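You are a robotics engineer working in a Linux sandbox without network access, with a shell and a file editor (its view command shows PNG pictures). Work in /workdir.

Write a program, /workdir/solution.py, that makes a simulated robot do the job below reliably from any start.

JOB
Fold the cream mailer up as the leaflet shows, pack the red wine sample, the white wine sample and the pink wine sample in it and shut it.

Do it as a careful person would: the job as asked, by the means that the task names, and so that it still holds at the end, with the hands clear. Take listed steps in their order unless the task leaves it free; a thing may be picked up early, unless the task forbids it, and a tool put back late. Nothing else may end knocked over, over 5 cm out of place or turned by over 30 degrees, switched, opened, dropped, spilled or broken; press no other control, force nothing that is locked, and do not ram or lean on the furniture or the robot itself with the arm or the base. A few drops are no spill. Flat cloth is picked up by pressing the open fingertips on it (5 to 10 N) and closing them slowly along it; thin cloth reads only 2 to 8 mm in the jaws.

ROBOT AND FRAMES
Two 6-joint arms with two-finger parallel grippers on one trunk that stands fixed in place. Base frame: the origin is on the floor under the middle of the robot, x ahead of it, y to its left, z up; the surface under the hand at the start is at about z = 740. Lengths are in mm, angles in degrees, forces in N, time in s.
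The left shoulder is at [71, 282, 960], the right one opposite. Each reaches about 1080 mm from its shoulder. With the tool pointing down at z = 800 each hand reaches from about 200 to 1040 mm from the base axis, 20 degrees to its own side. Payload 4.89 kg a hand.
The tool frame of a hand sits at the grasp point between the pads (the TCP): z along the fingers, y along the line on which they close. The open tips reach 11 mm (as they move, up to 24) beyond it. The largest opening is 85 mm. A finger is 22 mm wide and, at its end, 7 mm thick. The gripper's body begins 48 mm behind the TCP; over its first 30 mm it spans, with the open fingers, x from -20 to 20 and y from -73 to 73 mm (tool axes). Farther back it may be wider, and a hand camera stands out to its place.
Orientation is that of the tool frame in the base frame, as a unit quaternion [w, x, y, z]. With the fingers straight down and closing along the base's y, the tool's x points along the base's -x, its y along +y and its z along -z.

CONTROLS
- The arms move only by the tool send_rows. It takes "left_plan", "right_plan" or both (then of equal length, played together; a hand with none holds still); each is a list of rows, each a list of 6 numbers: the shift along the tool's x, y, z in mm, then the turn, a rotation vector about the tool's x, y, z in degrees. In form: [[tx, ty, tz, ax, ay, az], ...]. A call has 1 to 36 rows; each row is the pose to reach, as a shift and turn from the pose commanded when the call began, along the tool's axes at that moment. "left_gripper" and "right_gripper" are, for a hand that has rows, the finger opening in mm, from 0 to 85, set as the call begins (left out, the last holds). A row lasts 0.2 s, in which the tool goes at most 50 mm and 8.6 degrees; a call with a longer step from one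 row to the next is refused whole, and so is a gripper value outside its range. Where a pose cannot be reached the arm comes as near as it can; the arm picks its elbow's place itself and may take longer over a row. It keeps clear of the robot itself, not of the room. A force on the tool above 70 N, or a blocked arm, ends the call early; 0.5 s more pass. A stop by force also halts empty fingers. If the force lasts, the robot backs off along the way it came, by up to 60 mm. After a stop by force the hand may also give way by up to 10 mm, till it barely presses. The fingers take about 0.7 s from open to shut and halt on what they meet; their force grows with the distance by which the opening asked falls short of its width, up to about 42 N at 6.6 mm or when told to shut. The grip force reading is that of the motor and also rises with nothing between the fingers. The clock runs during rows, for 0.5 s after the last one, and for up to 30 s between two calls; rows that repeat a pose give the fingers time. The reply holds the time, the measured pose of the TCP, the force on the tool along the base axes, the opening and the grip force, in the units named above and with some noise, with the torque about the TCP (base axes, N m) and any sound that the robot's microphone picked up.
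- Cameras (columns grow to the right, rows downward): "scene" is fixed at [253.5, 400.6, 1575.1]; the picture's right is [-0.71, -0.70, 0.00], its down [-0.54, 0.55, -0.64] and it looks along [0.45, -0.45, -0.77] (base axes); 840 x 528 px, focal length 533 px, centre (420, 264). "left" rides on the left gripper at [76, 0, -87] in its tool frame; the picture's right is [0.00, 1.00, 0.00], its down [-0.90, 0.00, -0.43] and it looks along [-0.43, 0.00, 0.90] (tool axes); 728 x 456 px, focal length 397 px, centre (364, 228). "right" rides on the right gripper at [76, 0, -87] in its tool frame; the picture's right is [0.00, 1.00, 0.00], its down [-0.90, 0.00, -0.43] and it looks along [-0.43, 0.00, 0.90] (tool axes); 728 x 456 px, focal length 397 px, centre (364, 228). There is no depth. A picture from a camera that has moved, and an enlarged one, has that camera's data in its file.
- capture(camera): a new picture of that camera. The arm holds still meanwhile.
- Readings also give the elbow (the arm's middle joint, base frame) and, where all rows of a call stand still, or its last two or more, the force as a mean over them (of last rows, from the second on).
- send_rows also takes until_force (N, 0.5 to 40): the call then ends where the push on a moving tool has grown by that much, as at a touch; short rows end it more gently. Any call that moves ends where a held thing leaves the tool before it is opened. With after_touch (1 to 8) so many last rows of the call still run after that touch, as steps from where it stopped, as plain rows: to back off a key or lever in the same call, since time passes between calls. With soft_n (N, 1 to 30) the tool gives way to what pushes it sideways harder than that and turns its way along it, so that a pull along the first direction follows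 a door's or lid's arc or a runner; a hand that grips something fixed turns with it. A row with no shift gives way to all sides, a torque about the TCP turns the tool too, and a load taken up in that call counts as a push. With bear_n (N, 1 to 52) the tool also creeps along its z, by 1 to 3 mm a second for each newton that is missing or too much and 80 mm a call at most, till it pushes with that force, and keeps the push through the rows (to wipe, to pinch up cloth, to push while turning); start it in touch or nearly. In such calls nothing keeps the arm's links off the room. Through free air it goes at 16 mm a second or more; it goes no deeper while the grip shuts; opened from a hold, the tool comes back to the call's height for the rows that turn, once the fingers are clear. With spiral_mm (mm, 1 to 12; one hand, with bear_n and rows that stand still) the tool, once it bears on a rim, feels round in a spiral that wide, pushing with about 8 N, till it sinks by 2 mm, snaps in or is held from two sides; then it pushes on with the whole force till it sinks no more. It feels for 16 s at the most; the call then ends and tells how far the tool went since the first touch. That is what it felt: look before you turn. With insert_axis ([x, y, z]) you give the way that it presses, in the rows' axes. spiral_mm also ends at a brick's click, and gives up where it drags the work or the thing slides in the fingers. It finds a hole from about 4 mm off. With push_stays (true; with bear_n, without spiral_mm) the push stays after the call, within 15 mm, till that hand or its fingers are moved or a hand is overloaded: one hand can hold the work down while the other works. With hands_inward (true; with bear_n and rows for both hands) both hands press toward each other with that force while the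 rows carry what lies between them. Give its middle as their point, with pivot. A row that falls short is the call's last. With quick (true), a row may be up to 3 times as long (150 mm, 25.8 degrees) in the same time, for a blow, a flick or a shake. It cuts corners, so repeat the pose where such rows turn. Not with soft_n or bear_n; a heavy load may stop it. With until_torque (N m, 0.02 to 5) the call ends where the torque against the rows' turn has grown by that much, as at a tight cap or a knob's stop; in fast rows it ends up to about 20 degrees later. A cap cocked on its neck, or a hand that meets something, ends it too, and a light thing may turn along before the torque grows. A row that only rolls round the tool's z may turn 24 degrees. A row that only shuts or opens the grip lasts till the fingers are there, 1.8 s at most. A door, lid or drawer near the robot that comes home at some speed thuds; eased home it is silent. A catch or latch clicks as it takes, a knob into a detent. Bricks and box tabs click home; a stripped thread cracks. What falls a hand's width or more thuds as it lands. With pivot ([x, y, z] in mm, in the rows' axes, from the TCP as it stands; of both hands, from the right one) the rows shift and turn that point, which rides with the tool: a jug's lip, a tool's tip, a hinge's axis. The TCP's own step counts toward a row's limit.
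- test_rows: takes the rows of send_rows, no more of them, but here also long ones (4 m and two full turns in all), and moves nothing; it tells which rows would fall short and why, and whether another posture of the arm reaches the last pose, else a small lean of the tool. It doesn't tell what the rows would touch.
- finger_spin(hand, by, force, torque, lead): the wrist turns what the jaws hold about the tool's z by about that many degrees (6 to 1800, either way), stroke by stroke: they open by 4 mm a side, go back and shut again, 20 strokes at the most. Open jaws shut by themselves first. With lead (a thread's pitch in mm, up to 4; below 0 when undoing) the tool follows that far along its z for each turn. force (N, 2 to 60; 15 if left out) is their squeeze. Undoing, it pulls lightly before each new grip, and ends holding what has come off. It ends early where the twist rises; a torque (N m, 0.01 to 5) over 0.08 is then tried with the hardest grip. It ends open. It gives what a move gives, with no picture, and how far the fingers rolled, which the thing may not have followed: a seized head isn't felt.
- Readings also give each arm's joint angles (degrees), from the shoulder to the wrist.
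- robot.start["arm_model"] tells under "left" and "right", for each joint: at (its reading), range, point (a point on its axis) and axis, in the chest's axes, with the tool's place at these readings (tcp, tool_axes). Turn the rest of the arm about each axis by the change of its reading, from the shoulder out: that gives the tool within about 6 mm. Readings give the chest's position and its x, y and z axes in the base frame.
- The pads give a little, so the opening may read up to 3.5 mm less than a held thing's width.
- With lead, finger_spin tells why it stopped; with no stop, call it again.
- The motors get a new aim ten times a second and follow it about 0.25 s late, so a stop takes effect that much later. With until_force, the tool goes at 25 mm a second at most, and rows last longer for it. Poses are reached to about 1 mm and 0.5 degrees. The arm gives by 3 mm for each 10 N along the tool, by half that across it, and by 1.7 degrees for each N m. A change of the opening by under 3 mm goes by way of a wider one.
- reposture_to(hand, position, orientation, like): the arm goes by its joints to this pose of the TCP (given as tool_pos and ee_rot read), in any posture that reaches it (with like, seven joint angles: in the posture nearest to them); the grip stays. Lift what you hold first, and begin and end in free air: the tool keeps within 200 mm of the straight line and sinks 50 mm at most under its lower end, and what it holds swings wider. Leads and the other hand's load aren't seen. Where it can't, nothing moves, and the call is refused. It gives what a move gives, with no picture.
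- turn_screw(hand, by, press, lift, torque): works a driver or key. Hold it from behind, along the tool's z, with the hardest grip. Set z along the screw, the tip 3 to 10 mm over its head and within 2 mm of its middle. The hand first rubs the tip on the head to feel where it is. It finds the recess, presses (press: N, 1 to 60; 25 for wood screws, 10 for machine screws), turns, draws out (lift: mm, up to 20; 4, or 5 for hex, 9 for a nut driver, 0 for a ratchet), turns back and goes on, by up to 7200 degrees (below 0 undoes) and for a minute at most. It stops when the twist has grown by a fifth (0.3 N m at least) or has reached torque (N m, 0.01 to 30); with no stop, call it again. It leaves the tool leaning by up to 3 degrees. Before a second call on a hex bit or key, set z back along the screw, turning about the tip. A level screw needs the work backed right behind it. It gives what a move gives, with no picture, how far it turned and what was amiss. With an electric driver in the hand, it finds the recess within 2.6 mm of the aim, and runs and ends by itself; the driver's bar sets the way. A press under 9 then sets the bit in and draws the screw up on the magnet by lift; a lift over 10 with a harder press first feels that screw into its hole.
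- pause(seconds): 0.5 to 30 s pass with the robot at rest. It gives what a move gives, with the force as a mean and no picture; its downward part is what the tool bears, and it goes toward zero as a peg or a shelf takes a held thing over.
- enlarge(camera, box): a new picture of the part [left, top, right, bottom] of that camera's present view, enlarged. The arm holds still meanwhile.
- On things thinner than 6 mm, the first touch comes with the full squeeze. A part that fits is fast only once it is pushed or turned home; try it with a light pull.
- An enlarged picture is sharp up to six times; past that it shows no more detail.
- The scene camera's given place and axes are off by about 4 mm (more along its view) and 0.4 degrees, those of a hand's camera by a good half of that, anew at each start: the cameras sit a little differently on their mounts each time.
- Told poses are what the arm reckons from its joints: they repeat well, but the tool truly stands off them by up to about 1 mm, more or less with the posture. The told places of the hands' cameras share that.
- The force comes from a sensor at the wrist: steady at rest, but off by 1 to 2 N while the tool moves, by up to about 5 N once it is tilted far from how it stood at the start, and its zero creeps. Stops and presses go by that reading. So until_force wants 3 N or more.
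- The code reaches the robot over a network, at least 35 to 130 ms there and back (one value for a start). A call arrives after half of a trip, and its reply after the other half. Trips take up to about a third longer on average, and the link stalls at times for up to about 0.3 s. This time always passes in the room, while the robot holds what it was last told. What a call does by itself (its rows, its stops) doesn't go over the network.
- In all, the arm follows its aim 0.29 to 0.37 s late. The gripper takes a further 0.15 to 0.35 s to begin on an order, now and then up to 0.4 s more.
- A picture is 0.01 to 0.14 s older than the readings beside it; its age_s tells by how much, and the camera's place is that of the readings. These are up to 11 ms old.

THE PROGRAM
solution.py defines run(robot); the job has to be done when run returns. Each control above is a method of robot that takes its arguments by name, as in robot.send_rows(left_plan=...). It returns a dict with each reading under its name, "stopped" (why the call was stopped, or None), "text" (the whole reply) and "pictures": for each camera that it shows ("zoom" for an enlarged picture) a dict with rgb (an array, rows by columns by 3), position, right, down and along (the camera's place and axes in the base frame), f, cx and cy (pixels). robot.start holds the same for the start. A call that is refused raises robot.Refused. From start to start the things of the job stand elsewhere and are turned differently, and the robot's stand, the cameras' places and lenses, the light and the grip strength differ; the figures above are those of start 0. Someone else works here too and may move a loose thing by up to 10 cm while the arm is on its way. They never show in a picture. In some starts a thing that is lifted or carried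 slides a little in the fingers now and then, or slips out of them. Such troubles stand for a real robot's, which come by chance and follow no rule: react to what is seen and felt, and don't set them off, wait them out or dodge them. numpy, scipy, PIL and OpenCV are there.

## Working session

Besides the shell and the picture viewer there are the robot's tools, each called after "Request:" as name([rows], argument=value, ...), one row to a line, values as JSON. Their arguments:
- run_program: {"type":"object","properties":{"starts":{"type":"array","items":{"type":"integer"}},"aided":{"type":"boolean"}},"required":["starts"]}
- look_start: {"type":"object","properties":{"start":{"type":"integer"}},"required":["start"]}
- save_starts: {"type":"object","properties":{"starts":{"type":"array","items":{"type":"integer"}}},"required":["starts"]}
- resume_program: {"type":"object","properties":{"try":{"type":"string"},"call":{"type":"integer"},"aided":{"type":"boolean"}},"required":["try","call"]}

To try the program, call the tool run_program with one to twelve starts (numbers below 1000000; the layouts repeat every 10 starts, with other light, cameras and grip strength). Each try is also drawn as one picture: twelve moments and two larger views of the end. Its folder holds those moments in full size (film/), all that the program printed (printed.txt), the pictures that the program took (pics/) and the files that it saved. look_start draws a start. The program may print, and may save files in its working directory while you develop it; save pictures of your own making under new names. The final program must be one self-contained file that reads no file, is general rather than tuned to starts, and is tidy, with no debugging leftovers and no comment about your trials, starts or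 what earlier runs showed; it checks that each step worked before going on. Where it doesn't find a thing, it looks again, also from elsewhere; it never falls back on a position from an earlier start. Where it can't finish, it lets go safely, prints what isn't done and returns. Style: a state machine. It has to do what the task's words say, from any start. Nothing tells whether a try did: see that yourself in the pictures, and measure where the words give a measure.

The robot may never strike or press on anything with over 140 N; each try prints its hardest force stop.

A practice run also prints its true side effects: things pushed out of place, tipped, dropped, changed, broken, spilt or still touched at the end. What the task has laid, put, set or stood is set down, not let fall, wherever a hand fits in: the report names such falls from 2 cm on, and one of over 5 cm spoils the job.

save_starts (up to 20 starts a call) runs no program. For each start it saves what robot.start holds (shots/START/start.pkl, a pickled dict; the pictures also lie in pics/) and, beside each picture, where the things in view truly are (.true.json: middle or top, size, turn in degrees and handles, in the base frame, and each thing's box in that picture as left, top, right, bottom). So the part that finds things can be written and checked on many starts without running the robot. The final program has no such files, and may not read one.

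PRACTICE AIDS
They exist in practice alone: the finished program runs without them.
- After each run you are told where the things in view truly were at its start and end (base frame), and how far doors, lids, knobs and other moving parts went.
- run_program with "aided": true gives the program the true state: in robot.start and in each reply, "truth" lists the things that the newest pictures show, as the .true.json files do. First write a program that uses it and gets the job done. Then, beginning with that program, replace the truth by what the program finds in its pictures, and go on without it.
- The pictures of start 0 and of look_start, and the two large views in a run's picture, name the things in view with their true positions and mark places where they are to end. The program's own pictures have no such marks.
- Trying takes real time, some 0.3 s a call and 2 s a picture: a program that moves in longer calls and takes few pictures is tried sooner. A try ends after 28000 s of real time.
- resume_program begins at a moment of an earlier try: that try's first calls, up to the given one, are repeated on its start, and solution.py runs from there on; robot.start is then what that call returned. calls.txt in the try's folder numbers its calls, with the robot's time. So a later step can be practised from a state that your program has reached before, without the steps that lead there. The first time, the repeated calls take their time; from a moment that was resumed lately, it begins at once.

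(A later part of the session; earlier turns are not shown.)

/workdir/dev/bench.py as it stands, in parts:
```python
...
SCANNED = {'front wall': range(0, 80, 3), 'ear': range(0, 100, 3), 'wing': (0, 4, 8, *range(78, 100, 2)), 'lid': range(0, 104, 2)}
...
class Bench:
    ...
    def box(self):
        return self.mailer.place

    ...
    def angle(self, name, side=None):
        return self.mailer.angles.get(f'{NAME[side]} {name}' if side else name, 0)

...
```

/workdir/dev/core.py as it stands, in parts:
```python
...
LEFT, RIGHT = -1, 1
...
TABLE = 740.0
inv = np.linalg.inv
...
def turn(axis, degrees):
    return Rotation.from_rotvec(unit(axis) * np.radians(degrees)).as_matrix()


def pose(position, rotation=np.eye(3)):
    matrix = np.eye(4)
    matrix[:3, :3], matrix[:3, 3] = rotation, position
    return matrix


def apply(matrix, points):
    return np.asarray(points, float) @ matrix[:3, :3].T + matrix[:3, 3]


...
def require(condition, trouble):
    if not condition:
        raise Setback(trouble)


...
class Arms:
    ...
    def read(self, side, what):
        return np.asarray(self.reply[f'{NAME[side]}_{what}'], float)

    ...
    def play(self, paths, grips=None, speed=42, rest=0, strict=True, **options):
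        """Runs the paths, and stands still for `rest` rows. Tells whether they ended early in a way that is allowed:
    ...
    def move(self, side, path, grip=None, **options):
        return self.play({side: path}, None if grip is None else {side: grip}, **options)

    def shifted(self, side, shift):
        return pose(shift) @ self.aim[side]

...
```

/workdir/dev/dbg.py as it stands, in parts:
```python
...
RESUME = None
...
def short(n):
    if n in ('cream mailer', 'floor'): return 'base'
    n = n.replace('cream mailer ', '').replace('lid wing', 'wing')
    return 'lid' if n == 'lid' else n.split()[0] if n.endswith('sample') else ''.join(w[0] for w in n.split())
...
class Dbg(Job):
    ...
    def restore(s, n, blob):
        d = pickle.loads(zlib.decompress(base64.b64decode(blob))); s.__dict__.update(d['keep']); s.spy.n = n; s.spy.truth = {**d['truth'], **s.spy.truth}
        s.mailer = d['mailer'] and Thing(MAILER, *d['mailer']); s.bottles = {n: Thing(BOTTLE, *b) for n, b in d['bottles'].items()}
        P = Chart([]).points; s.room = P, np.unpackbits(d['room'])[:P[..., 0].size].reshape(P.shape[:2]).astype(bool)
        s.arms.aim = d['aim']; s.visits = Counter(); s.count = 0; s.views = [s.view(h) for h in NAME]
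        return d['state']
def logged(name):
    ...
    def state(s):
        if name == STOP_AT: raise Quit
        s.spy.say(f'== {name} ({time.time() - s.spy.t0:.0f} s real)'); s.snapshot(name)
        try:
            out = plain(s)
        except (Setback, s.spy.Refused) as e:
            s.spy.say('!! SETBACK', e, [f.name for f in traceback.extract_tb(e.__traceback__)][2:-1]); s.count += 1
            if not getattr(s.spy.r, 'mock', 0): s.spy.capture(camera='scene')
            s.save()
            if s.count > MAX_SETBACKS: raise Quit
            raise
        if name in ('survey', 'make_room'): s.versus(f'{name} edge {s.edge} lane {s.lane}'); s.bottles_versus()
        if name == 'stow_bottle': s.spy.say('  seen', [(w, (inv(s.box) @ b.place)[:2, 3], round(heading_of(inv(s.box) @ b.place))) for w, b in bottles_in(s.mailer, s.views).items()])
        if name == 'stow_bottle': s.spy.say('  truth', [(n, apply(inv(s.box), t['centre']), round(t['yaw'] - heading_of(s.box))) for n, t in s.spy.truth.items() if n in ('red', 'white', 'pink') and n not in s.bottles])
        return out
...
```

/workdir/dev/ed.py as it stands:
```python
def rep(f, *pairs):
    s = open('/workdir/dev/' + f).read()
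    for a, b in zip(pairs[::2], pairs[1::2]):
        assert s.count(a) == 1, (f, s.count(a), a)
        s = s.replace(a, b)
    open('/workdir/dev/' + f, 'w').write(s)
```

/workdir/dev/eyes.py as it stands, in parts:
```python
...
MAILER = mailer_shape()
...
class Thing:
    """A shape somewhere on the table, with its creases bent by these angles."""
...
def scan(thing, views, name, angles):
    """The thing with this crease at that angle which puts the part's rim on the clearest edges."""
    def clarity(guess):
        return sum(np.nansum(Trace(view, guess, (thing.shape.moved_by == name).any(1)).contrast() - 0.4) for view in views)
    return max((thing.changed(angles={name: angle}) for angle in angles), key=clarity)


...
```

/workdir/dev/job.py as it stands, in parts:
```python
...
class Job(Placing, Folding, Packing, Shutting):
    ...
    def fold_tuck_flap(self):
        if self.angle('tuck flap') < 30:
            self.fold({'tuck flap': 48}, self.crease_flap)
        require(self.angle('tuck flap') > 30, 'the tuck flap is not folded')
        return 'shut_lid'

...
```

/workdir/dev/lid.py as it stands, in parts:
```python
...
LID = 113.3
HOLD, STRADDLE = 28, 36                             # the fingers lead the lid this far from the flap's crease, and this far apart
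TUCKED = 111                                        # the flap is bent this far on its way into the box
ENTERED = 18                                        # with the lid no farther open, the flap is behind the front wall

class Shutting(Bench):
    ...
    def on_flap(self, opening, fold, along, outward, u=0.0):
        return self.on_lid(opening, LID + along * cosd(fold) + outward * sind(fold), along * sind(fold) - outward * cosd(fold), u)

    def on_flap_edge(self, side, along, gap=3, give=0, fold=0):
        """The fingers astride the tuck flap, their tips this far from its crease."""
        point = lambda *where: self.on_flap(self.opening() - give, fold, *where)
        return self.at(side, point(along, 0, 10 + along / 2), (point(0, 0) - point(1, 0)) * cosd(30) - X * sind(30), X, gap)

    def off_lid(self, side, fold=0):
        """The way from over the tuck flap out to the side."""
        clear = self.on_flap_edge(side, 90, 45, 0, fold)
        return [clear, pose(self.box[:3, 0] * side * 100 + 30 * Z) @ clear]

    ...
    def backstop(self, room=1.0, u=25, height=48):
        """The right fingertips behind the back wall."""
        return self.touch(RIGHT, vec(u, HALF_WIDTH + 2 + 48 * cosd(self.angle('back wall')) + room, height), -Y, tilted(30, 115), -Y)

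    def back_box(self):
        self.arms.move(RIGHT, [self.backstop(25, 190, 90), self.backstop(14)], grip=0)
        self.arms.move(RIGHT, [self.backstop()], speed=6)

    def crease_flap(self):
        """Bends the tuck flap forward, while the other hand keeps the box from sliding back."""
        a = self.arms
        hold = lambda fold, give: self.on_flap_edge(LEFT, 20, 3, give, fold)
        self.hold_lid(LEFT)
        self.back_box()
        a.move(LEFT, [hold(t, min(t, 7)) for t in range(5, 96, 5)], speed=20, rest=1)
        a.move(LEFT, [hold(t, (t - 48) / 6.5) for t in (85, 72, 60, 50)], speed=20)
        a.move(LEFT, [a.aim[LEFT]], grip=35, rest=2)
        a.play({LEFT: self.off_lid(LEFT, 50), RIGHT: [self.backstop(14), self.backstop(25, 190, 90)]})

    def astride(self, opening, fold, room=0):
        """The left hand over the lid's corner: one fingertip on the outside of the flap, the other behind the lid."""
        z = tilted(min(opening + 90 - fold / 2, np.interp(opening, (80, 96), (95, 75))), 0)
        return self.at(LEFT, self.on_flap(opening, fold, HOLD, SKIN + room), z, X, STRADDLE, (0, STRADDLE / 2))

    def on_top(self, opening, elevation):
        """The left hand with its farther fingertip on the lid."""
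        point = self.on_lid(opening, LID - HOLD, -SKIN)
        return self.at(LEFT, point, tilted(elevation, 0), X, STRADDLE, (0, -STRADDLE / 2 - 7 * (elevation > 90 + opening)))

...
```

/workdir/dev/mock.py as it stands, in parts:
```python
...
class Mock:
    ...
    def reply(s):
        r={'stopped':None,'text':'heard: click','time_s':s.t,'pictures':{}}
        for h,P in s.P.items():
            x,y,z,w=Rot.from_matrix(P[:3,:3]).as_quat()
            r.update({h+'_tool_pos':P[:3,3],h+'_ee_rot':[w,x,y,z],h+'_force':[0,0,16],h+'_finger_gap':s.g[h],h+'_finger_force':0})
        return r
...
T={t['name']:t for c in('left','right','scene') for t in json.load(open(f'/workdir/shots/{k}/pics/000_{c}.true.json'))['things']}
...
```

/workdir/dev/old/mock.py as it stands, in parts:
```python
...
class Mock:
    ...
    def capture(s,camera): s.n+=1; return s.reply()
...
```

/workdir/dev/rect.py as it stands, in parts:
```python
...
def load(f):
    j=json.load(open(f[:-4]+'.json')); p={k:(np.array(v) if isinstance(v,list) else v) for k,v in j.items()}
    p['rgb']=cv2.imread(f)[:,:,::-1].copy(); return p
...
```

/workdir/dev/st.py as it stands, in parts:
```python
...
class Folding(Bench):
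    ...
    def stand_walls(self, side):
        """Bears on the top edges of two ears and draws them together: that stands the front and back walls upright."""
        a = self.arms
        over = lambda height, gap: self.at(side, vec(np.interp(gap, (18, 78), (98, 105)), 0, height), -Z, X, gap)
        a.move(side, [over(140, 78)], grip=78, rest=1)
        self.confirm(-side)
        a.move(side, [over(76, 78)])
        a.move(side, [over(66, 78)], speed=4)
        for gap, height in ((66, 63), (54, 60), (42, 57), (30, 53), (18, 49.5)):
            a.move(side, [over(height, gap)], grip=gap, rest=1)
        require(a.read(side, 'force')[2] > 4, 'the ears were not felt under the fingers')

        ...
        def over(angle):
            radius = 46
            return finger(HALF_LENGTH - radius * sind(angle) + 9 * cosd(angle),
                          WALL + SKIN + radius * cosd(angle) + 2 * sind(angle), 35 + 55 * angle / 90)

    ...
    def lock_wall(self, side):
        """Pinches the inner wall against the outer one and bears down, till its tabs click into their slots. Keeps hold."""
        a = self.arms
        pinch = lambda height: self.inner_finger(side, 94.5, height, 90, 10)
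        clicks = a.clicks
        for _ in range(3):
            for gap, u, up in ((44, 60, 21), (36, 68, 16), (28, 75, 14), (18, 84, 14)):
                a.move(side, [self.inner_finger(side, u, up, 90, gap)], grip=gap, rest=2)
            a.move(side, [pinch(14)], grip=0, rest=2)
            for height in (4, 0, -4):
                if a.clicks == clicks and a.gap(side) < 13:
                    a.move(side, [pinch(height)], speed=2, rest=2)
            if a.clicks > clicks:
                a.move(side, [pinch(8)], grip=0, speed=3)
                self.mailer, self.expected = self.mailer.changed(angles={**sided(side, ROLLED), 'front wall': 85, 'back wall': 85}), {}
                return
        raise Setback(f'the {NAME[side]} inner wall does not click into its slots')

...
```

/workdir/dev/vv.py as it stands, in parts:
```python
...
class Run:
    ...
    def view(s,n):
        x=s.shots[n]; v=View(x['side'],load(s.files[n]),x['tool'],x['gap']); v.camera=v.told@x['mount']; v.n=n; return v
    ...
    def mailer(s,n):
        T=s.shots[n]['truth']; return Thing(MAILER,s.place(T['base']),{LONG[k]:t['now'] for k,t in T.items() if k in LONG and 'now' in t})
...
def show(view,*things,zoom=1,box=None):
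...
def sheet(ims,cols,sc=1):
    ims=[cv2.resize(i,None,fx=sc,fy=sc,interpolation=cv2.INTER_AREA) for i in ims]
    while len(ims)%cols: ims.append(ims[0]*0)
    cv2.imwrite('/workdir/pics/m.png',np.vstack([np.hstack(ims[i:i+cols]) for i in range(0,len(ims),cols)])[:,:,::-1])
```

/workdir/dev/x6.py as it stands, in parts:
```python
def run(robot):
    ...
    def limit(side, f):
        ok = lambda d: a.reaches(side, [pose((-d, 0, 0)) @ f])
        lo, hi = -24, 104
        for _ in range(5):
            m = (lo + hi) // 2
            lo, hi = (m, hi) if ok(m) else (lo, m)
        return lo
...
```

```bash
cd /workdir/dev; cat model.py | head -120; ./mk.sh core.py eyes.py bench.py st.py pk.py lid.py job.py; python3 mock.py 1 v | tail -32
```

```text
"""Offline model: arms, grippers, mailer; reach, clearance and drawing."""
import numpy as np, cv2
from scipy.spatial import cKDTree, ConvexHull
from lib0 import *
def ik(h,P):
    """joint angles + link points, usual posture. returns None when out of reach"""
    m=1 if h=='left' else -1
    M=np.diag([1,m,1.]); p=M@P[:3,3]; z=M@P[:3,2]; x=M@P[:3,0]
    wc=p-242*z; S=V(60,420,960); d=wc-S; r=np.hypot(d[0],d[1])
    if r<135: return None
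    a=np.arctan2(d[1],d[0])+np.arcsin(134/r)
    f=V(np.cos(a),np.sin(a),0); n=V(-np.sin(a),np.cos(a),0)
    j5=np.cross(z,n); s5=np.linalg.norm(j5); j5/=s5
    w2=wc-100*j5; w1=w2+127*n
    rr=(w1-S)@f; hh=w1[2]-960; D=np.hypot(rr,hh)
    c=(D*D-425**2-392**2)/(2*425*392)
    ok=c<np.cos(np.radians(2)); c=min(c,1)
    q3=np.arccos(c); q2=np.arctan2(rr,hh)-np.arctan2(392*np.sin(q3),425+392*np.cos(q3))
    el=S-7*n+425*(f*np.sin(q2)+Z*np.cos(q2))
    q4=np.degrees(q2+q3)+90-np.degrees(np.arctan2(j5@f,j5[2]))
    q4=(q4+66)%360-66
    q5=np.degrees(np.arctan2(s5,-z@n))
    ref=-j5; q6=np.degrees(np.arctan2(np.cross(ref,x)@z,ref@x))
    q=V(-np.degrees(a),np.degrees(q2),np.degrees(q3),q4,q5,q6)
    caps=[(S-138*n,el-131*n,56),(el-150*n,el+30*n,60),(el,w1,42),(w1+50*n,w2,43),(w2-55*j5,wc,43),(wc-58*z,wc+100*z,43)]
    return dict(q=q,D=D,ok=ok and abs(q6)<175 and q4<273 and q5<170,caps=[(M@u,M@v,r) for u,v,r in caps])
def boxv(x0,x1,y0,y1,z0,z1): return np.array([[x,y,z] for x in(x0,x1) for y in(y0,y1) for z in(z0,z1)],float)
def prism(w,yz): return np.array([[x,y,z] for x in(-w,w) for y,z in yz],float)
def bar(w,a,b,r):
    t=np.radians(np.arange(0,360,45)); return prism(w,[(c[0]+r*np.cos(k),c[1]+r*np.sin(k)) for c in(a,b) for k in t])
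def tipz(g): return -77.5+np.sqrt(57.5**2-(g/2-5.5)**2)+44.5
def gripper(g):
    y=g/2; t=tipz(g); parts=[]
    al=np.arcsin(37/57.5)-np.arcsin((y-5.5)/57.5)
    drv=(30.6+31.5*np.cos(al)+3.76*np.sin(al),-83.5+31.5*np.sin(al)-3.76*np.cos(al))
    side=[boxv(-11,11,y,y+7,t-37.5,t),prism(8,[(y+7,t-5),(y+12,t-7),(y+14.5,t-37),(y+7,t-37)]),
          bar(13.5,(y+7.7,t-44.5),(y+25.7,t-51),6.5),bar(13.5,(y+25.7,t-51),drv,6),bar(19.5,(y+7.7,t-44.5),(13.2,-77.5),6),bar(12,drv,(30.6,-83.5),7)]
    for s in side: parts+=[s,s*[1,-1,1]]
    k=np.radians(np.arange(0,360,30))
    parts.append(boxv(-30,30,-42,42,-95,-70))
    parts.append(np.array([[38*np.cos(a),38*np.sin(a),z] for a in k for z in(-142,-90)]))
    Rc=frame([-.43,0,.9],[.9,0,.43])
    parts.append(boxv(-15,15,-22,22,-28,0)@Rc.T+[76,0,-87])
    parts.append(bar(6,(0,0),(0,0),6)+[0,0,0]) ; parts[-1]=np.array([[x,yy,z] for x,z in((36,-135),(36,-123),(82,-108),(82,-120)) for yy in(-6,6)],float)
    parts.append(boxv(-60,-36,-18,18,-122,-80))
    return parts
def sample(v,step=2.5):
    H=ConvexHull(v); out=[]
    for tri in v[H.simplices]:
        n=int(max(np.linalg.norm(tri-np.roll(tri,1,0),axis=1))/step)+1
        i,j=np.mgrid[0:n+1,0:n+1]; m=i+j<=n
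        out.append(tri[0]+np.outer(i[m]/n,tri[1]-tri[0])+np.outer(j[m]/n,tri[2]-tri[0]))
    P=np.vstack(out); return P[np.unique(np.round(P/step*1.5),axis=0,return_index=True)[1]]
_c={}
def gpts(g):
    g=round(g)
    if g not in _c:
        L=[sample(v,2.5 if i<12 else 5) for i,v in enumerate(gripper(g))]
        _c[g]=(np.vstack(L),np.concatenate([[i]*len(l) for i,l in enumerate(L)]))
    return _c[g]
PN=['pad','pad','back','back','foll','foll','coup','coup','spr','spr','drv','drv','palm','base','cam','arm','plug']
def sym(h): return h+[(-u,v) for u,v in h[::-1]]
EAR=[(100,61.5),(151,61.5),(155,66),(155,106),(130,120),(100,122)]
PAN={'base':(None,None,None,sym([(103.2,-58.5),(103.2,58.5)])),
 'fw':('base',(0,-58.5),(-1,0),sym([(100,-58.5),(100,-123.7)])),
 'bw':('base',(0,58.5),(1,0),sym([(100,58.5),(100,123.7)])),
 'lid':('bw',(0,123.7),(1,0),sym([(93,123.7),(93,237)])),
 'tf':('lid',(0,237),(1,0),sym([(88.5,237),(88.5,279),(82,292),(69,297.5)]))}
for c,m in(('r',1),('l',-1)):
    f=lambda L,k=1:[(m*u,k*v) for u,v in L]
    PAN[c+'fe']=('fw',(100*m,0),(0,-m),f(EAR,-1)); PAN[c+'be']=('bw',(100*m,0),(0,-m),f(EAR))
    PAN[c+'ow']=('base',(103.2*m,0),(0,-m),f([(103.2,-60),(168.3,-60),(168.3,60),(103.2,60)]))
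    PAN[c+'wt']=(c+'ow',(168.3*m,0),(0,-m),f([(168.3,-56.7),(175.1,-56.7),(175.1,56.7),(168.3,56.7)]))
    PAN[c+'iw']=(c+'wt',(175.1*m,0),(0,-m),f([(175.1,-56.4),(239,-53.5),(239,53.5),(175.1,56.4)]))
    PAN[c+'lw']=('lid',(92*m,0),(0,-m),f([(92,126),(101,127),(111,131),(121,138),(141,161),(149,174),(149,211),(92,231)]))
def ptf(n,A):
    par,pv,ax,_=PAN[n]
    if par is None: return np.eye(4)
    R=rot([*ax,0],A.get(n,0)); p=V(*pv,1.5)
    return ptf(par,A)@T(p-R@p,R)
def ppt(n,A,u,v,z=1.5): return (ptf(n,A)@[u,v,z,1])[:3]
def panels(A): return {n:np.array([[u,v,z,1] for u,v in PAN[n][3] for z in(0.1,2.9)])@ptf(n,A).T[:,:3] for n in PAN}
def pdist(n,A,pts):
    """distance from points (box frame) to a panel"""
    I=inv(ptf(n,A)); q=pts@I[:3,:3].T+I[:3,3]; E=ConvexHull(np.array(PAN[n][3],float)).equations
    e=(q[:,:2]@E[:,:2].T+E[:,2]).max(1); zz=np.abs(q[:,2]-1.5)-1.4
    return np.where((e>0)|(zz>0),np.hypot(np.maximum(e,0),np.maximum(zz,0)),np.maximum(e,zz))
def tf(P,pts): return pts@P[:3,:3].T+P[:3,3]
def segd(pts,a,b):
    d=b-a; t=np.clip((pts-a)@d/(d@d),0,1); return np.linalg.norm(pts-a-np.outer(t,d),axis=1)
def check(B,hands,A=None,near=6,tag='',quiet=False):
    """hands: {h:(pose in base frame, gap)}"""
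    o=tag; K={}; G={}; res={}
    for h,(P,g) in hands.items():
        k=K[h]=ik(h,P); pts,lab=gpts(g); G[h]=W=tf(P,pts); Q=tf(inv(B),W)
        o+=f" | {h[0]} {'' if k['ok'] else 'UNREACH '}D{k['D']:.0f} q{np.round(k['q']).astype(int)}"
        zmin=min(min(a[2],b[2])-r for a,b,r in k['caps'])-740
        if zmin<25: o+=f' ARMLOW {zmin:.0f}'
        i=Q[:,2].argmin()
        if Q[i,2]<near: o+=f' table:{PN[lab[i]]}{Q[i,2]:.1f}'
        if A is not None:
            for n in PAN:
                d=pdist(n,A,Q); i=d.argmin(); res[h,n]=d[i]
                if d[i]<near: o+=f' {n}:{PN[lab[i]]}{d[i]:.1f}'
    if len(hands)==2:
        gg=cKDTree(G['left'][::3]).query(G['right'][::3])[0].min(); aa=1e9
        for h,k in(('left','right'),('right','left')):
            for a,b,r in K[h]['caps']:
                aa=min(aa,segd(G[k][::10],a,b).min()-r)
                for c,d,r2 in K[k]['caps']: aa=min(aa,segd(np.linspace(c,d,15),a,b).min()-r-r2)
        o+=f' | grips {gg:.0f} arms {aa:.0f}'; res['gg']=gg; res['aa']=aa
    res['text']=o
    if not quiet: print(o)
    return res
def draw(B,hands,A,eye=(-.6,-1,.7),sc=1.3,size=(560,460),c=(0,20,70),arms=True,tag=''):
    objs=[(v,(225,205,150) if n[-1]!='e' else (230,170,120)) for n,v in panels(A).items()]
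    for h,(P,g) in hands.items():
        col=(90,110,200) if h=='left' else (200,90,90)
        objs+=[(tf(inv(B)@P,v),col) for v in gripper(g)]
        if arms:
  #194 t=367 hold_lid left 7rows D=725 q5=60 q6=86 dq=10 gg=241 aa=282 tab=261 arm=362 q3=83 l-tf@5=43 
  #195 t=368 hold_lid left 2rows D=717 q5=60 q6=75 dq=5 gg=224 aa=259 tab=193 arm=294 q3=59  
  #196 t=369 hold_lid left 1rows D=710 q5=60 q6=74 dq=0 gg=222 aa=259 tab=193 arm=294 q3=59  
  #197 t=373 wing right 14rows D=739 q5=40 q6=64 dq=6 gg=151 aa=234 tab=116 arm=175 q3=89  
  #198 t=377 wing right 20rows D=672 q5=35 q6=26 dq=6 gg=87 aa=158 tab=112 arm=171 q3=105  
  #199 t=380 wing right 12rows D=551 q5=35 q6=22 dq=14 gg=97 aa=169 tab=112 arm=171 q3=105  
  #200 t=381 wing left 3rows D=710 q5=60 q6=74 dq=0 gg=263 aa=333 tab=193 arm=294 q3=59  
  #201 t=383 wing left 5rows D=725 q5=60 q6=86 dq=5 gg=283 aa=355 tab=227 arm=328 q3=59  
  #202 t=386 observe left+right 11rows D=698 q5=54 q6=83 dq=5 gg=323 aa=357 tab=198 arm=289 q3=96 l-tf@0=87 
  #203 t=388 hold_lid left 7rows D=725 q5=60 q6=86 dq=10 gg=241 aa=282 tab=261 arm=362 q3=83 l-tf@5=43 
  #204 t=389 hold_lid left 2rows D=717 q5=60 q6=75 dq=5 gg=224 aa=259 tab=193 arm=294 q3=59  
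  #205 t=390 hold_lid left 1rows D=710 q5=60 q6=74 dq=0 gg=222 aa=259 tab=193 arm=294 q3=59  
  #206 t=393 back_box right 15rows D=750 q5=38 q6=65 dq=6 gg=100 aa=152 tab=23 arm=75 q3=89 r-bw@14=15 
  #207 t=394 back_box right 3rows D=733 q5=38 q6=29 dq=1 gg=98 aa=148 tab=23 arm=75 q3=55 r-bw@2=2 <<<<
  #208 t=399 crease_flap left 21rows D=685 q5=61 q6=93 dq=11 gg=96 aa=150 tab=99 arm=1 q3=103  <<<<
  #209 t=401 crease_flap left 8rows D=550 q5=74 q6=90 dq=10 gg=97 aa=153 tab=109 arm=25 q3=102  
  #210 t=403 crease_flap left 3rows D=539 q5=74 q6=77 dq=0 gg=101 aa=155 tab=169 arm=187 q3=98  
  #211 t=405 crease_flap left+right 7rows D=750 q5=38 q6=85 dq=5 gg=141 aa=191 tab=23 arm=75 q3=114  
  #212 t=407 observe left+right 11rows D=733 q5=49 q6=83 dq=7 gg=323 aa=357 tab=92 arm=151 q3=112 r-bw@1=79 
  #213 t=409 close_lid left 6rows D=747 q5=78 q6=64 dq=9 gg=122 aa=135 tab=258 arm=376 q3=84 l-tf@4=37 
  #214 t=413 back_box right 15rows D=750 q5=38 q6=65 dq=6 gg=114 aa=132 tab=23 arm=75 q3=89 r-bw@14=15 
  #215 t=414 back_box right 3rows D=733 q5=38 q6=29 dq=1 gg=135 aa=158 tab=23 arm=75 q3=55 r-bw@2=2 <<<<
  #216 t=415 close_lid left 2rows D=738 q5=84 q6=64 dq=3 gg=93 aa=132 tab=208 arm=326 q3=53  
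  #217 t=417 close_lid left 7rows D=752 q5=84 q6=65 dq=5 gg=64 aa=123 tab=159 arm=277 q3=56  
  #218 t=421 close_lid left 18rows D=747 q5=70 q6=65 dq=6 gg=67 aa=121 tab=66 arm=178 q3=96  
  #219 t=423 close_lid left 6rows D=681 q5=73 q6=63 dq=11 gg=83 aa=122 tab=70 arm=178 q3=94  
  #220 t=426 close_lid left 14rows D=699 q5=85 q6=64 dq=3 gg=75 aa=116 tab=64 arm=183 q3=65  
  #221 t=428 close_lid left 3rows D=690 q5=85 q6=63 dq=0 gg=76 aa=118 tab=68 arm=187 q3=65  
  #222 t=430 close_lid left+right 7rows D=750 q5=38 q6=63 dq=3 gg=97 aa=141 tab=23 arm=75 q3=63  
  #223 t=432 observe left+right 11rows D=733 q5=49 q6=68 dq=6 gg=239 aa=277 tab=92 arm=151 q3=93 r-bw@1=79 
The mailer is folded, packed and shut.
layout 1 lane -50 time 432 calls 223
```

```bash
cd /workdir/dev; cat > t.py <<'E'
import pickle,sys,numpy as np,model as M
np.set_printoptions(precision=0,suppress=True,linewidth=200)
L=pickle.load(open('/tmp/mock1.pkl','rb'))
for e in L:
    if e['n'] in (208,):
        P,g=e['H']['left']; K=M.ik('left',P); print(P[:3,3],P[:3,2]*100,K['q'])
        for a,b,r in K['caps']: print(a,b,r)
E
python3 t.py; grep -n "joint" /workdir/runs/045_start21/*.txt | head -3
```

```text
[710. -18. 909.] [ 86. -50.  11.] [ 21.  64.  92. 253.  81.  93.]
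[ 10. 291. 960.] [ 367.  152. 1144.] 56
[ 360.  134. 1144.] [ 425.  302. 1144.] 60
[ 414.  274. 1144.] [559. 218. 784.] 42
[577. 264. 784.] [512.  99. 784.] 43
[518.  97. 729.] [502. 103. 883.] 43
[453. 132. 877.] [588.  53. 894.] 43
```

```bash
cd /workdir/dev; python3 - <<'E'
from ed import rep
rep('lid.py','''    def on_flap_edge(self, side, along, gap=3, give=0, fold=0):
        """The fingers astride the tuck flap, their tips this far from its crease."""
        point = lambda *where: self.on_flap(self.opening() - give, fold, *where)
''','''    def on_flap_edge(self, side, along, gap=3, fold=0):
        """The fingers astride the tuck flap, their tips this far from its crease."""
        point = lambda *where: self.on_flap(self.opening(), fold, *where)
''','self.on_flap_edge(side, 90, 45, 0, fold)','self.on_flap_edge(side, 90, 45, fold)',
'''        hold = lambda fold, give: self.on_flap_edge(LEFT, 20, 3, give, fold)
''','''        hold = lambda fold: self.on_flap_edge(LEFT, 20, 3, fold)
''','''        a.move(LEFT, [hold(t, min(t, 7)) for t in range(5, 96, 5)], speed=20, rest=1)
        a.move(LEFT, [hold(t, (t - 48) / 6.5) for t in (85, 72, 60, 50)], speed=20)
''','''        a.move(LEFT, [hold(t) for t in np.linspace(5, self.opening(), 18)], speed=20, rest=1)
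        a.move(LEFT, [hold(t) for t in (82, 70, 58, 48)], speed=20)
''','self.off_lid(LEFT, 50)','self.off_lid(LEFT, 48)',
'''HOLD, STRADDLE = 28, 36 ''','''HOLD, STRADDLE = 30, 32 ''','TUCKED = 111','TUCKED = 122','ENTERED = 18','ENTERED = 20')
rep('st.py','for _ in range(3):\n            for gap, u, up','for _ in range(5):\n            for gap, u, up',"require(a.read(side, 'force')[2] > 4, 'the ears were not felt under the fingers')","require(borne > 3, 'the ears were not felt under the fingers')",
'''        for gap, height in ((66, 63), (54, 60), (42, 57), (30, 53), (18, 49.5)):
            a.move(side, [over(height, gap)], grip=gap, rest=1)
''','''        borne = 0
        for gap, height in ((66, 63), (54, 60), (42, 57), (30, 53), (18, 49.5)):
            a.move(side, [over(height, gap)], grip=gap, rest=2)
            borne = max(borne, a.read(side, 'force')[2])
''')
rep('dbg.py',"if not getattr(s.spy.r, 'mock', 0): s.spy.capture","s.spy.capture")
E
./mk.sh core.py eyes.py bench.py st.py pk.py lid.py job.py; python3 mock.py 1 v | grep -E "crease_flap|close_lid"
cat > x9.py <<'E'
def run(robot):
    job = Dbg(robot); a = job.arms; s = job.spy; job.restore(*RESUME)
    def st(tag, side=LEFT):
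        text = a.reply['text']; s.capture(camera='scene'); T = s.truth; R = job.box[:3, :3].T
        A = {n: T[short(n)]['now'] for n in MAILER.creases if 'now' in T.get(short(n), {})}
        true = Thing(MAILER, pose((*T['base']['centre'][:2], TABLE), turn(Z, T['base']['yaw'])), A)
        tip = apply(inv(true.place) @ true.frames[4], (0, 297.5, 1.5))
        print(tag, apply(inv(job.box), T['base']['centre']), *[f"{k}={T[k]['now']}" for k in ('bw', 'fw', 'lid', 'tf')], 'open', round(180 - T['bw']['now'] - T['lid']['now'], 1), 'tip', tip, R @ a.read(side, 'force'), a.gap(side), R @ a.read(RIGHT, 'force'), [l for l in text.split('\n') if not l.startswith(('time_s', 'left', 'right', 'chest'))])
    self = job
    job.fold_tuck_flap(); st('creased')
    opening, fold = self.opening(), self.angle('tuck flap'); print(opening, fold)
    start = self.astride(opening, fold, 14)
    a.move(LEFT, [pose(50 * Z) @ start], grip=STRADDLE)
    self.back_box()
    a.move(LEFT, [start]); st('start')
    lower = max(opening - 25, 40)
    for share in np.linspace(0.04, 1, 6):
        a.move(LEFT, [self.astride(opening + (lower - opening) * share, fold + (TUCKED - fold) * share)], speed=12); st(round(share, 2))
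    for t in (55, 45, 38, 34, 30, 25, 20):
        a.move(LEFT, [self.astride(t, TUCKED)], speed=8); st(t)
    a.move(LEFT, [self.on_top(ENTERED, elevation) for elevation in (65, 80, 95)], speed=8); st('top')
    for t in (14, 6, -2):
        a.move(LEFT, [self.on_top(t, 100)], speed=4, rest=2); st(t)
    a.move(LEFT, [a.shifted(LEFT, 12 * Z)], speed=4)
    a.play({LEFT: [a.shifted(LEFT, 60 * Z), a.shifted(LEFT, 120 * Z)], RIGHT: [self.backstop(14), self.backstop(25, 190, 90)]}); st('end')
E
python3 res.py 045_start21; python3 res.py 045_start21 300 > r300.txt; ./mkd.sh "$(cat r300.txt)" "$(cat x9.py)"
```

```text
  #208 t=400 crease_flap left 19rows D=689 q5=61 q6=90 dq=8 gg=90 aa=149 tab=111 arm=31 q3=101  
  #209 t=402 crease_flap left 8rows D=544 q5=73 q6=88 dq=9 gg=92 aa=150 tab=121 arm=59 q3=101  
  #210 t=403 crease_flap left 3rows D=544 q5=73 q6=76 dq=0 gg=101 aa=154 tab=170 arm=198 q3=97  
  #211 t=405 crease_flap left+right 7rows D=750 q5=38 q6=85 dq=5 gg=141 aa=190 tab=23 arm=75 q3=112  
  #213 t=410 close_lid left 6rows D=745 q5=78 q6=64 dq=9 gg=120 aa=134 tab=259 arm=378 q3=84 l-tf@4=38 
  #216 t=416 close_lid left 2rows D=736 q5=84 q6=64 dq=3 gg=94 aa=135 tab=209 arm=328 q3=54  
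  #217 t=418 close_lid left 9rows D=751 q5=84 q6=65 dq=5 gg=63 aa=124 tab=153 arm=272 q3=57  
  #218 t=422 close_lid left 18rows D=746 q5=68 q6=65 dq=6 gg=65 aa=120 tab=67 arm=173 q3=97  
  #219 t=424 close_lid left 6rows D=686 q5=72 q6=63 dq=12 gg=82 aa=121 tab=73 arm=178 q3=94  
  #220 t=427 close_lid left 14rows D=703 q5=86 q6=64 dq=3 gg=72 aa=113 tab=64 arm=183 q3=65  
  #221 t=429 close_lid left 3rows D=693 q5=86 q6=64 dq=0 gg=73 aa=115 tab=68 arm=187 q3=64  
  #222 t=431 close_lid left+right 7rows D=750 q5=38 q6=64 dq=3 gg=95 aa=140 tab=23 arm=75 q3=62  
{0: 'survey', 9: 'make_room', 23: 'place_blank', 37: 'raise_back_wall', 56: 'raise_front_wall', 69: 'fold_ears', 101: 'raise_outer_walls', 127: 'roll_inner_walls', 141: 'roll_inner_walls', 190: 'seat_tabs', 199: 'fetch_bottle', 226: 'fetch_bottle', 253: 'fetch_bottle', 276: 'fold_wings', 300: 'fold_tuck_flap', 315: 'fold_tuck_flap', 324: 'shut_lid', 341: 'shut_lid', 358: 'shut_lid', 375: 'shut_lid'}
```

Request:
resume_program(try="045_start21", call=300, aided=true)

```text
start 21: the program ran to its end; ended at 598 s after 59 calls; force stops 0; side effects: none; picture: runs/046_start21/film.png
truly, at the start (base frame, mm): cream mailer middle [736.0, -152.0, 741.0], turned -91.0 degrees; red wine sample middle [775.0, 181.0, 748.0], turned 91.0 degrees; cream mailer inside top [740.0, -152.0, 743.0], turned -91.0 degrees; white wine sample middle [949.0, 209.0, 748.0], turned -85.0 degrees; pink wine sample middle [802.0, -473.0, 748.0], turned -7.0 degrees; cream mailer right inner wall middle [732.0, -359.0, 741.0], turned to 0.0 degrees (shut 90.0, open 0.0); cream mailer right wall top middle [733.0, -324.0, 741.0], turned to 0.0 degrees (shut 90.0, open 0.0); cream mailer left inner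 wall middle [739.0, 55.0, 741.0], turned to 0.0 degrees (shut 90.0, open 0.0); cream mailer right front ear middle [644.0, -276.0, 741.0], turned to -0.0 degrees (shut 90.0, open 0.0); cream mailer right outer wall middle [733.0, -288.0, 741.0], turned to -0.0 degrees (shut 90.0, open 0.0); cream mailer left wall top middle [738.0, 20.0, 741.0], turned to 0.0 degrees (shut 90.0, open 0.0); cream mailer left front ear middle [648.0, -24.0, 741.0], turned to -0.0 degrees (shut 90.0, open 0.0); cream mailer left outer wall middle [738.0, -16.0, 741.0], turned to -0.0 degrees (shut 90.0, open 0.0); cream mailer right back ear middle [823.0, -279.0, 741.0], turned to 0.0 degrees (shut 90.0, open 0.0); cream mailer left back ear middle [827.0, -27.0, 741.0], turned to 0.0 degrees (shut 90.0, open 0.0); cream mailer front wall middle [645.0, -150.0, 741.0], turned to 0.0 degrees (shut 90.0, open 0.0)
truly, at the end (base frame, mm): cream mailer middle [689.0, -51.0, 741.0], turned -91.0 degrees; red wine sample middle [697.0, -115.0, 751.0], turned 92.0 degrees; cream mailer inside top [693.0, -51.0, 743.0], turned -91.0 degrees; white wine sample middle [694.0, 12.0, 751.0], turned -92.0 degrees; pink wine sample middle [691.0, -51.0, 751.0], turned -90.0 degrees; cream mailer right back ear middle [720.0, -152.0, 773.0], turned to 89.5 degrees (shut 90.0, open 0.0); cream mailer right wall top middle [688.0, -151.0, 806.0], turned to 94.0 degrees (shut 90.0, open 0.0); cream mailer right outer wall middle [688.0, -155.0, 774.0], turned to 89.6 degrees (shut 90.0, open 0.0); cream mailer right lid wing middle [690.0, -144.0, 781.0], turned to 89.0 degrees (shut 90.0, open 0.0); cream mailer right inner wall middle [688.0, -148.0, 774.0], turned to 85.3 degrees (shut 90.0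, open 0.0); cream mailer lid middle [691.0, -51.0, 805.0], turned to 90.9 degrees (shut 90.0, open 0.0); cream mailer tuck flap middle [634.0, -51.0, 775.0], turned to 88.7 degrees (shut 90.0, open 0.0); cream mailer front wall middle [631.0, -51.0, 774.0], turned to 90.2 degrees (shut 90.0, open 0.0); cream mailer left wall top middle [690.0, 49.0, 806.0], turned to 91.1 degrees (shut 90.0, open 0.0); cream mailer left lid wing middle [692.0, 41.0, 781.0], turned to 89.0 degrees (shut 90.0, open 0.0); cream mailer back wall middle [748.0, -52.0, 774.0], turned to 90.1 degrees (shut 90.0, open 0.0)
truly, parts that move: cream mailer right inner wall turns from 90 (shut) to 0 (open) degrees: 0 at the start, 0 to 109.2 on the way, 85.3 at the end; cream mailer right wall top turns from 90 (shut) to 0 (open) degrees: 0 at the start, 0 to 99.2 on the way, 94 at the end; cream mailer left inner wall turns from 90 (shut) to 0 (open) degrees: 0 at the start, 0 to 109.8 on the way, 88.3 at the end; cream mailer right front ear turns from 90 (shut) to 0 (open) degrees: -0 at the start, -3.3 to 159.9 on the way, 89.5 at the end; cream mailer right outer wall turns from 90 (shut) to 0 (open) degrees: -0 at the start, -0 to 93.7 on the way, 89.6 at the end; cream mailer left wall top turns from 90 (shut) to 0 (open) degrees: 0 at the start, 0 to 98.4 on the way, 91.1 at the end; cream mailer left front ear turns from 90 (shut) to 0 (open) degrees: -0 at the start, -3.3 to 160.4 on the way, 89.5 at the end; cream mailer left outer wall turns from 90 (shut) to 0 (open) degrees: -0 at the start, -0 to 92.8 on the way, 89.6 at the end
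.4] [ 1.  -0.5 -0.9] 0.0 [ 0.8 -0.  -0.7] []
90.96785131864061 48.000021423408114
start [0.7 0.7 1. ] bw=88.8 fw=90.9 lid=0.5 tf=44.8 open 90.7 tip [  0.   19.1 223.4] [ 1.2  0.1 -0.8] 32.1 [ 1.1 -3.3 -0.5] []
0.04 [0.7 0.7 1. ] bw=88.8 fw=90.9 lid=4.4 tf=49.1 open 86.8 tip [  0.    5.7 216.8] [ 1.4  0.2 -0.5] 31.6 [ 1.  -3.1 -0.1] []
0.23 [0.7 0.7 1. ] bw=88.8 fw=90.9 lid=9.4 tf=58.3 open 81.8 tip [ -0.  -11.8 203. ] [-0.4  0.8  0.9] 31.6 [ 1.2 -2.1 -0.4] []
0.42 [0.7 0.7 1. ] bw=89.8 fw=90.9 lid=12.5 tf=68.3 open 77.7 tip [  0.  -25.1 187.3] [ 0.4 -0.2  1.8] 32.1 [ 1.4 -2.2 -0.5] []
0.62 [0.7 0.7 1. ] bw=89.8 fw=90.9 lid=16.8 tf=82.7 open 73.4 tip [  0.  -33.3 165.5] [ 0.2 -0.2  4.2] 32.3 [ 1.6 -2.8 -0.6] []
0.81 [0.7 0.7 1. ] bw=89.8 fw=90.9 lid=20.9 tf=97.6 open 69.3 tip [  0.  -34.6 144. ] [ 0.8 -1.4  4.6] 32.3 [ 1.4 -3.   0. ] []
1.0 [0.7 0.7 1. ] bw=89.9 fw=90.9 lid=24.7 tf=112.4 open 65.4 tip [ -0.  -29.8 125.5] [ 0.5 -2.   5.7] 32.8 [ 0.9 -2.6  0.3] []
55 [0.7 0.7 1. ] bw=89.9 fw=90.9 lid=33.3 tf=114.4 open 56.8 tip [ -0.  -35.8 110.4] [ 1.  -0.5  2.7] 32.8 [ 1.1 -2.8 -0.5] []
45 [0.7 1.7 1. ] bw=89.9 fw=90.9 lid=43.8 tf=113.9 open 46.3 tip [ -0.  -42.7  92.7] [ 1.9 -1.2  3. ] 33.6 [ 1.2 -2.6  0.4] []
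38 [0.7 1.7 1. ] bw=90.0 fw=90.9 lid=50.5 tf=113.4 open 39.5 tip [  0.  -45.7  80.6] [ 0.6 -0.7  2.3] 33.6 [ 1.4 -1.7  0.4] []
34 [0.7 1.7 1. ] bw=90.0 fw=90.9 lid=54.5 tf=113.7 open 35.5 tip [  0.  -46.1  73.3] [ 1.  -1.4  2.1] 33.6 [ 2.  -2.   0.1] []
30 [0.7 1.7 1. ] bw=90.0 fw=90.9 lid=58.2 tf=113.4 open 31.8 tip [ -0.  -46.6  66.6] [ 0.2 -0.9  2.8] 33.6 [ 2.1 -1.8  0.2] []
25 [0.7 1.7 1. ] bw=90.0 fw=90.9 lid=63.2 tf=113.6 open 26.8 tip [  0.  -46.   57.4] [ 1.5 -1.7  2.6] 33.6 [ 2.  -1.2  0.1] []
20 [0.7 1.7 1. ] bw=90.0 fw=90.9 lid=68.2 tf=113.6 open 21.8 tip [ -0.  -44.8  48.3] [ 1.5 -1.1  1. ] 33.6 [ 1.9 -0.9 -0.4] []
top [0.7 1.7 1. ] bw=90.0 fw=90.8 lid=69.8 tf=103.6 open 20.2 tip [ -0.  -54.8  45.7] [ 0.6 -0.6  0.7] 32.1 [ 0.8 -3.  -0.5] []
14 [0.7 1.7 1. ] bw=90.0 fw=90.8 lid=75.4 tf=101.1 open 14.6 tip [ -0.  -54.8  34.9] [ 2.1 -0.7  1.9] 32.1 [ 1.5 -3.3 -0.5] []
6 [ 0.7 -1.3  1. ] bw=90.1 fw=90.8 lid=82.9 tf=96.1 open 7.0 tip [ -0. -55.  20.] [0.5 0.8 1. ] 32.3 [ 1.5 -3.  -0.3] []
-2 [ 0.7 -1.3  1. ] bw=90.1 fw=90.2 lid=90.9 tf=88.7 open -1.0 tip [  0.  -55.2   4.2] [ 0.6 -0.1  0.5] 32.1 [ 1.8 -3.  -0.6] []
end [ 0.7 -1.3  1. ] bw=90.1 fw=90.2 lid=90.9 tf=88.7 open -1.0 tip [  0.  -55.2   4.2] [ 0.1  0.2 -1.9] 32.1 [ 1.4 -2.5 -0.9] []
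```

```bash
cd /workdir/dev; cat ev.py; cat > t.py <<'E'
exec(open('/workdir/dev/vv.py').read())
for name in ('045_start21','045_start22','045_start24','045_start26','045_start27','045_start28'):
    R=Run(name)
    # pictures of the hands only
    for l in R.log:
        if 'tuck flap' not in l['found'][1] and 'right wing' not in l['expected']: continue
        V=[R.view(n) for n in l['views']]; f=Thing(MAILER,*l['found']); T=l['truth']
        g=scan(f,V,'lid',SCANNED['lid']) if 'lid' in f.angles else f
        g=scan(g,V,'tuck flap',range(0,100,4))
        print(name,l['views'],'lid',round(g.angles.get('lid',0)),T['lid']['now'],'tf fit',round(f.angles.get('tuck flap',0)),'scan',g.angles['tuck flap'],'true',T['tf']['now'])
E
python3 t.py
```

```text
from vv import *
from multiprocessing import Pool
def one(a):
    run,i=a; R=Run(run); l=R.log[i]; B=Bench.__new__(Bench)
    pl,A=l['before']; T=l['truth']
    if '029' in run: A={n:(T[short(n)]['now'] if abs(x)>10 and n not in l['expected'] else x if x>10 else 0) for n,x in A.items()}
    B.mailer=Thing(MAILER,pl,A); V=[R.view(n) for n in l['views']]; t0=time.time(); E={n:x for n,x in l['expected'].items() if x>5}; f=B.locate(V,E); b=T['base']
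    o=f"{run[:3]}/{run[9:]} {l['views'][0]} s{support(f,V)} {time.time()-t0:.1f}s err {f.place[:2,3]-b['centre'][:2]} {(heading_of(f.place)-b['yaw']+180)%360-180:.1f}"
    return o+''.join(f" {short(n)}={x:.0f}/{T[short(n)]['now']:.0f}" for n,x in f.angles.items() if short(n) in T and (abs(x-T[short(n)]['now'])>4 or n in l['expected'] and x>10))
if __name__=='__main__':
    J=[(r,i) for r in sys.argv[2:] for i,l in enumerate(Run(r).log) if eval(sys.argv[1])]
    for o in Pool(2).map(one,J): print(o)
045_start21 [299, 300] lid 0 -0.4 tf fit 0 scan 0 true -0.2
045_start21 [314, 315] lid 0 -1.1 tf fit 25 scan 52 true 46.9
045_start21 [323, 324] lid 0 1.5 tf fit 48 scan 0 true 46.9
045_start21 [337, 338] lid 54 50.3 tf fit 88 scan 44 true 46.1
045_start21 [340, 341] lid 54 50.3 tf fit 95 scan 44 true 46.1
045_start21 [354, 355] lid 54 52.6 tf fit 99 scan 48 true 46.1
045_start21 [357, 358] lid 54 52.6 tf fit 100 scan 44 true 46.1
045_start21 [371, 372] lid 54 53.6 tf fit 102 scan 48 true 46.2
045_start21 [374, 375] lid 54 53.6 tf fit 102 scan 48 true 46.2
045_start21 [388, 389] lid 54 54.3 tf fit 104 scan 52 true 46.3
045_start22 [347, 348] lid 0 -0.2 tf fit 0 scan 4 true 0.1
045_start22 [360, 361] lid 0 0.1 tf fit 48 scan 36 true 47.0
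045_start22 [375, 376] lid 54 50.7 tf fit 80 scan 44 true 45.2
045_start22 [378, 379] lid 54 50.7 tf fit 46 scan 48 true 45.2
045_start22 [392, 393] lid 94 90.5 tf fit 82 scan 84 true 88.9
045_start24 [310, 311] lid 0 -0.4 tf fit 0 scan 0 true 0.0
045_start24 [323, 324] lid 0 1.3 tf fit 48 scan 32 true 46.7
045_start24 [338, 339] lid 54 50.7 tf fit 81 scan 40 true 45.7
045_start24 [341, 342] lid 54 50.7 tf fit 96 scan 48 true 45.7
045_start24 [355, 356] lid 94 90.9 tf fit 85 scan 84 true 88.6
045_start26 [278, 279] lid 0 -0.9 tf fit 0 scan 0 true 0.6
045_start26 [291, 292] lid 0 0.7 tf fit 48 scan 32 true 47.1
045_start26 [306, 307] lid 54 50.6 tf fit 81 scan 44 true 45.8
045_start26 [309, 310] lid 54 50.6 tf fit 94 scan 48 true 45.8
045_start26 [323, 324] lid 92 90.5 tf fit 82 scan 88 true 88.9
045_start27 [339, 340] lid 0 0.1 tf fit 0 scan 0 true -0.1
045_start27 [352, 353] lid 0 0.5 tf fit 48 scan 32 true 47.1
045_start27 [367, 368] lid 54 50.5 tf fit 80 scan 44 true 45.4
045_start27 [370, 371] lid 54 50.5 tf fit 45 scan 44 true 45.4
045_start27 [384, 385] lid 92 90.1 tf fit 80 scan 88 true 89.3
045_start28 [300, 301] lid 0 -0.1 tf fit 0 scan 0 true 0.1
045_start28 [313, 314] lid 0 1.0 tf fit 48 scan 28 true 47.5
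045_start28 [328, 329] lid 50 50.3 tf fit 84 scan 48 true 46.1
045_start28 [331, 332] lid 50 50.3 tf fit 97 scan 52 true 46.1
045_start28 [345, 346] lid 90 90.6 tf fit 84 scan 84 true 88.8
```

```bash
cd /workdir/dev; cat > t.py <<'E'
exec(open('/workdir/dev/vv.py').read())
R=Run('045_start24'); Q=Run('045_start21')
sheet([show(R.view(n),R.mailer(n)) for n in (310,311,323,324)],2,0.9)
E
python3 t.py
```

```text
(no output)
```

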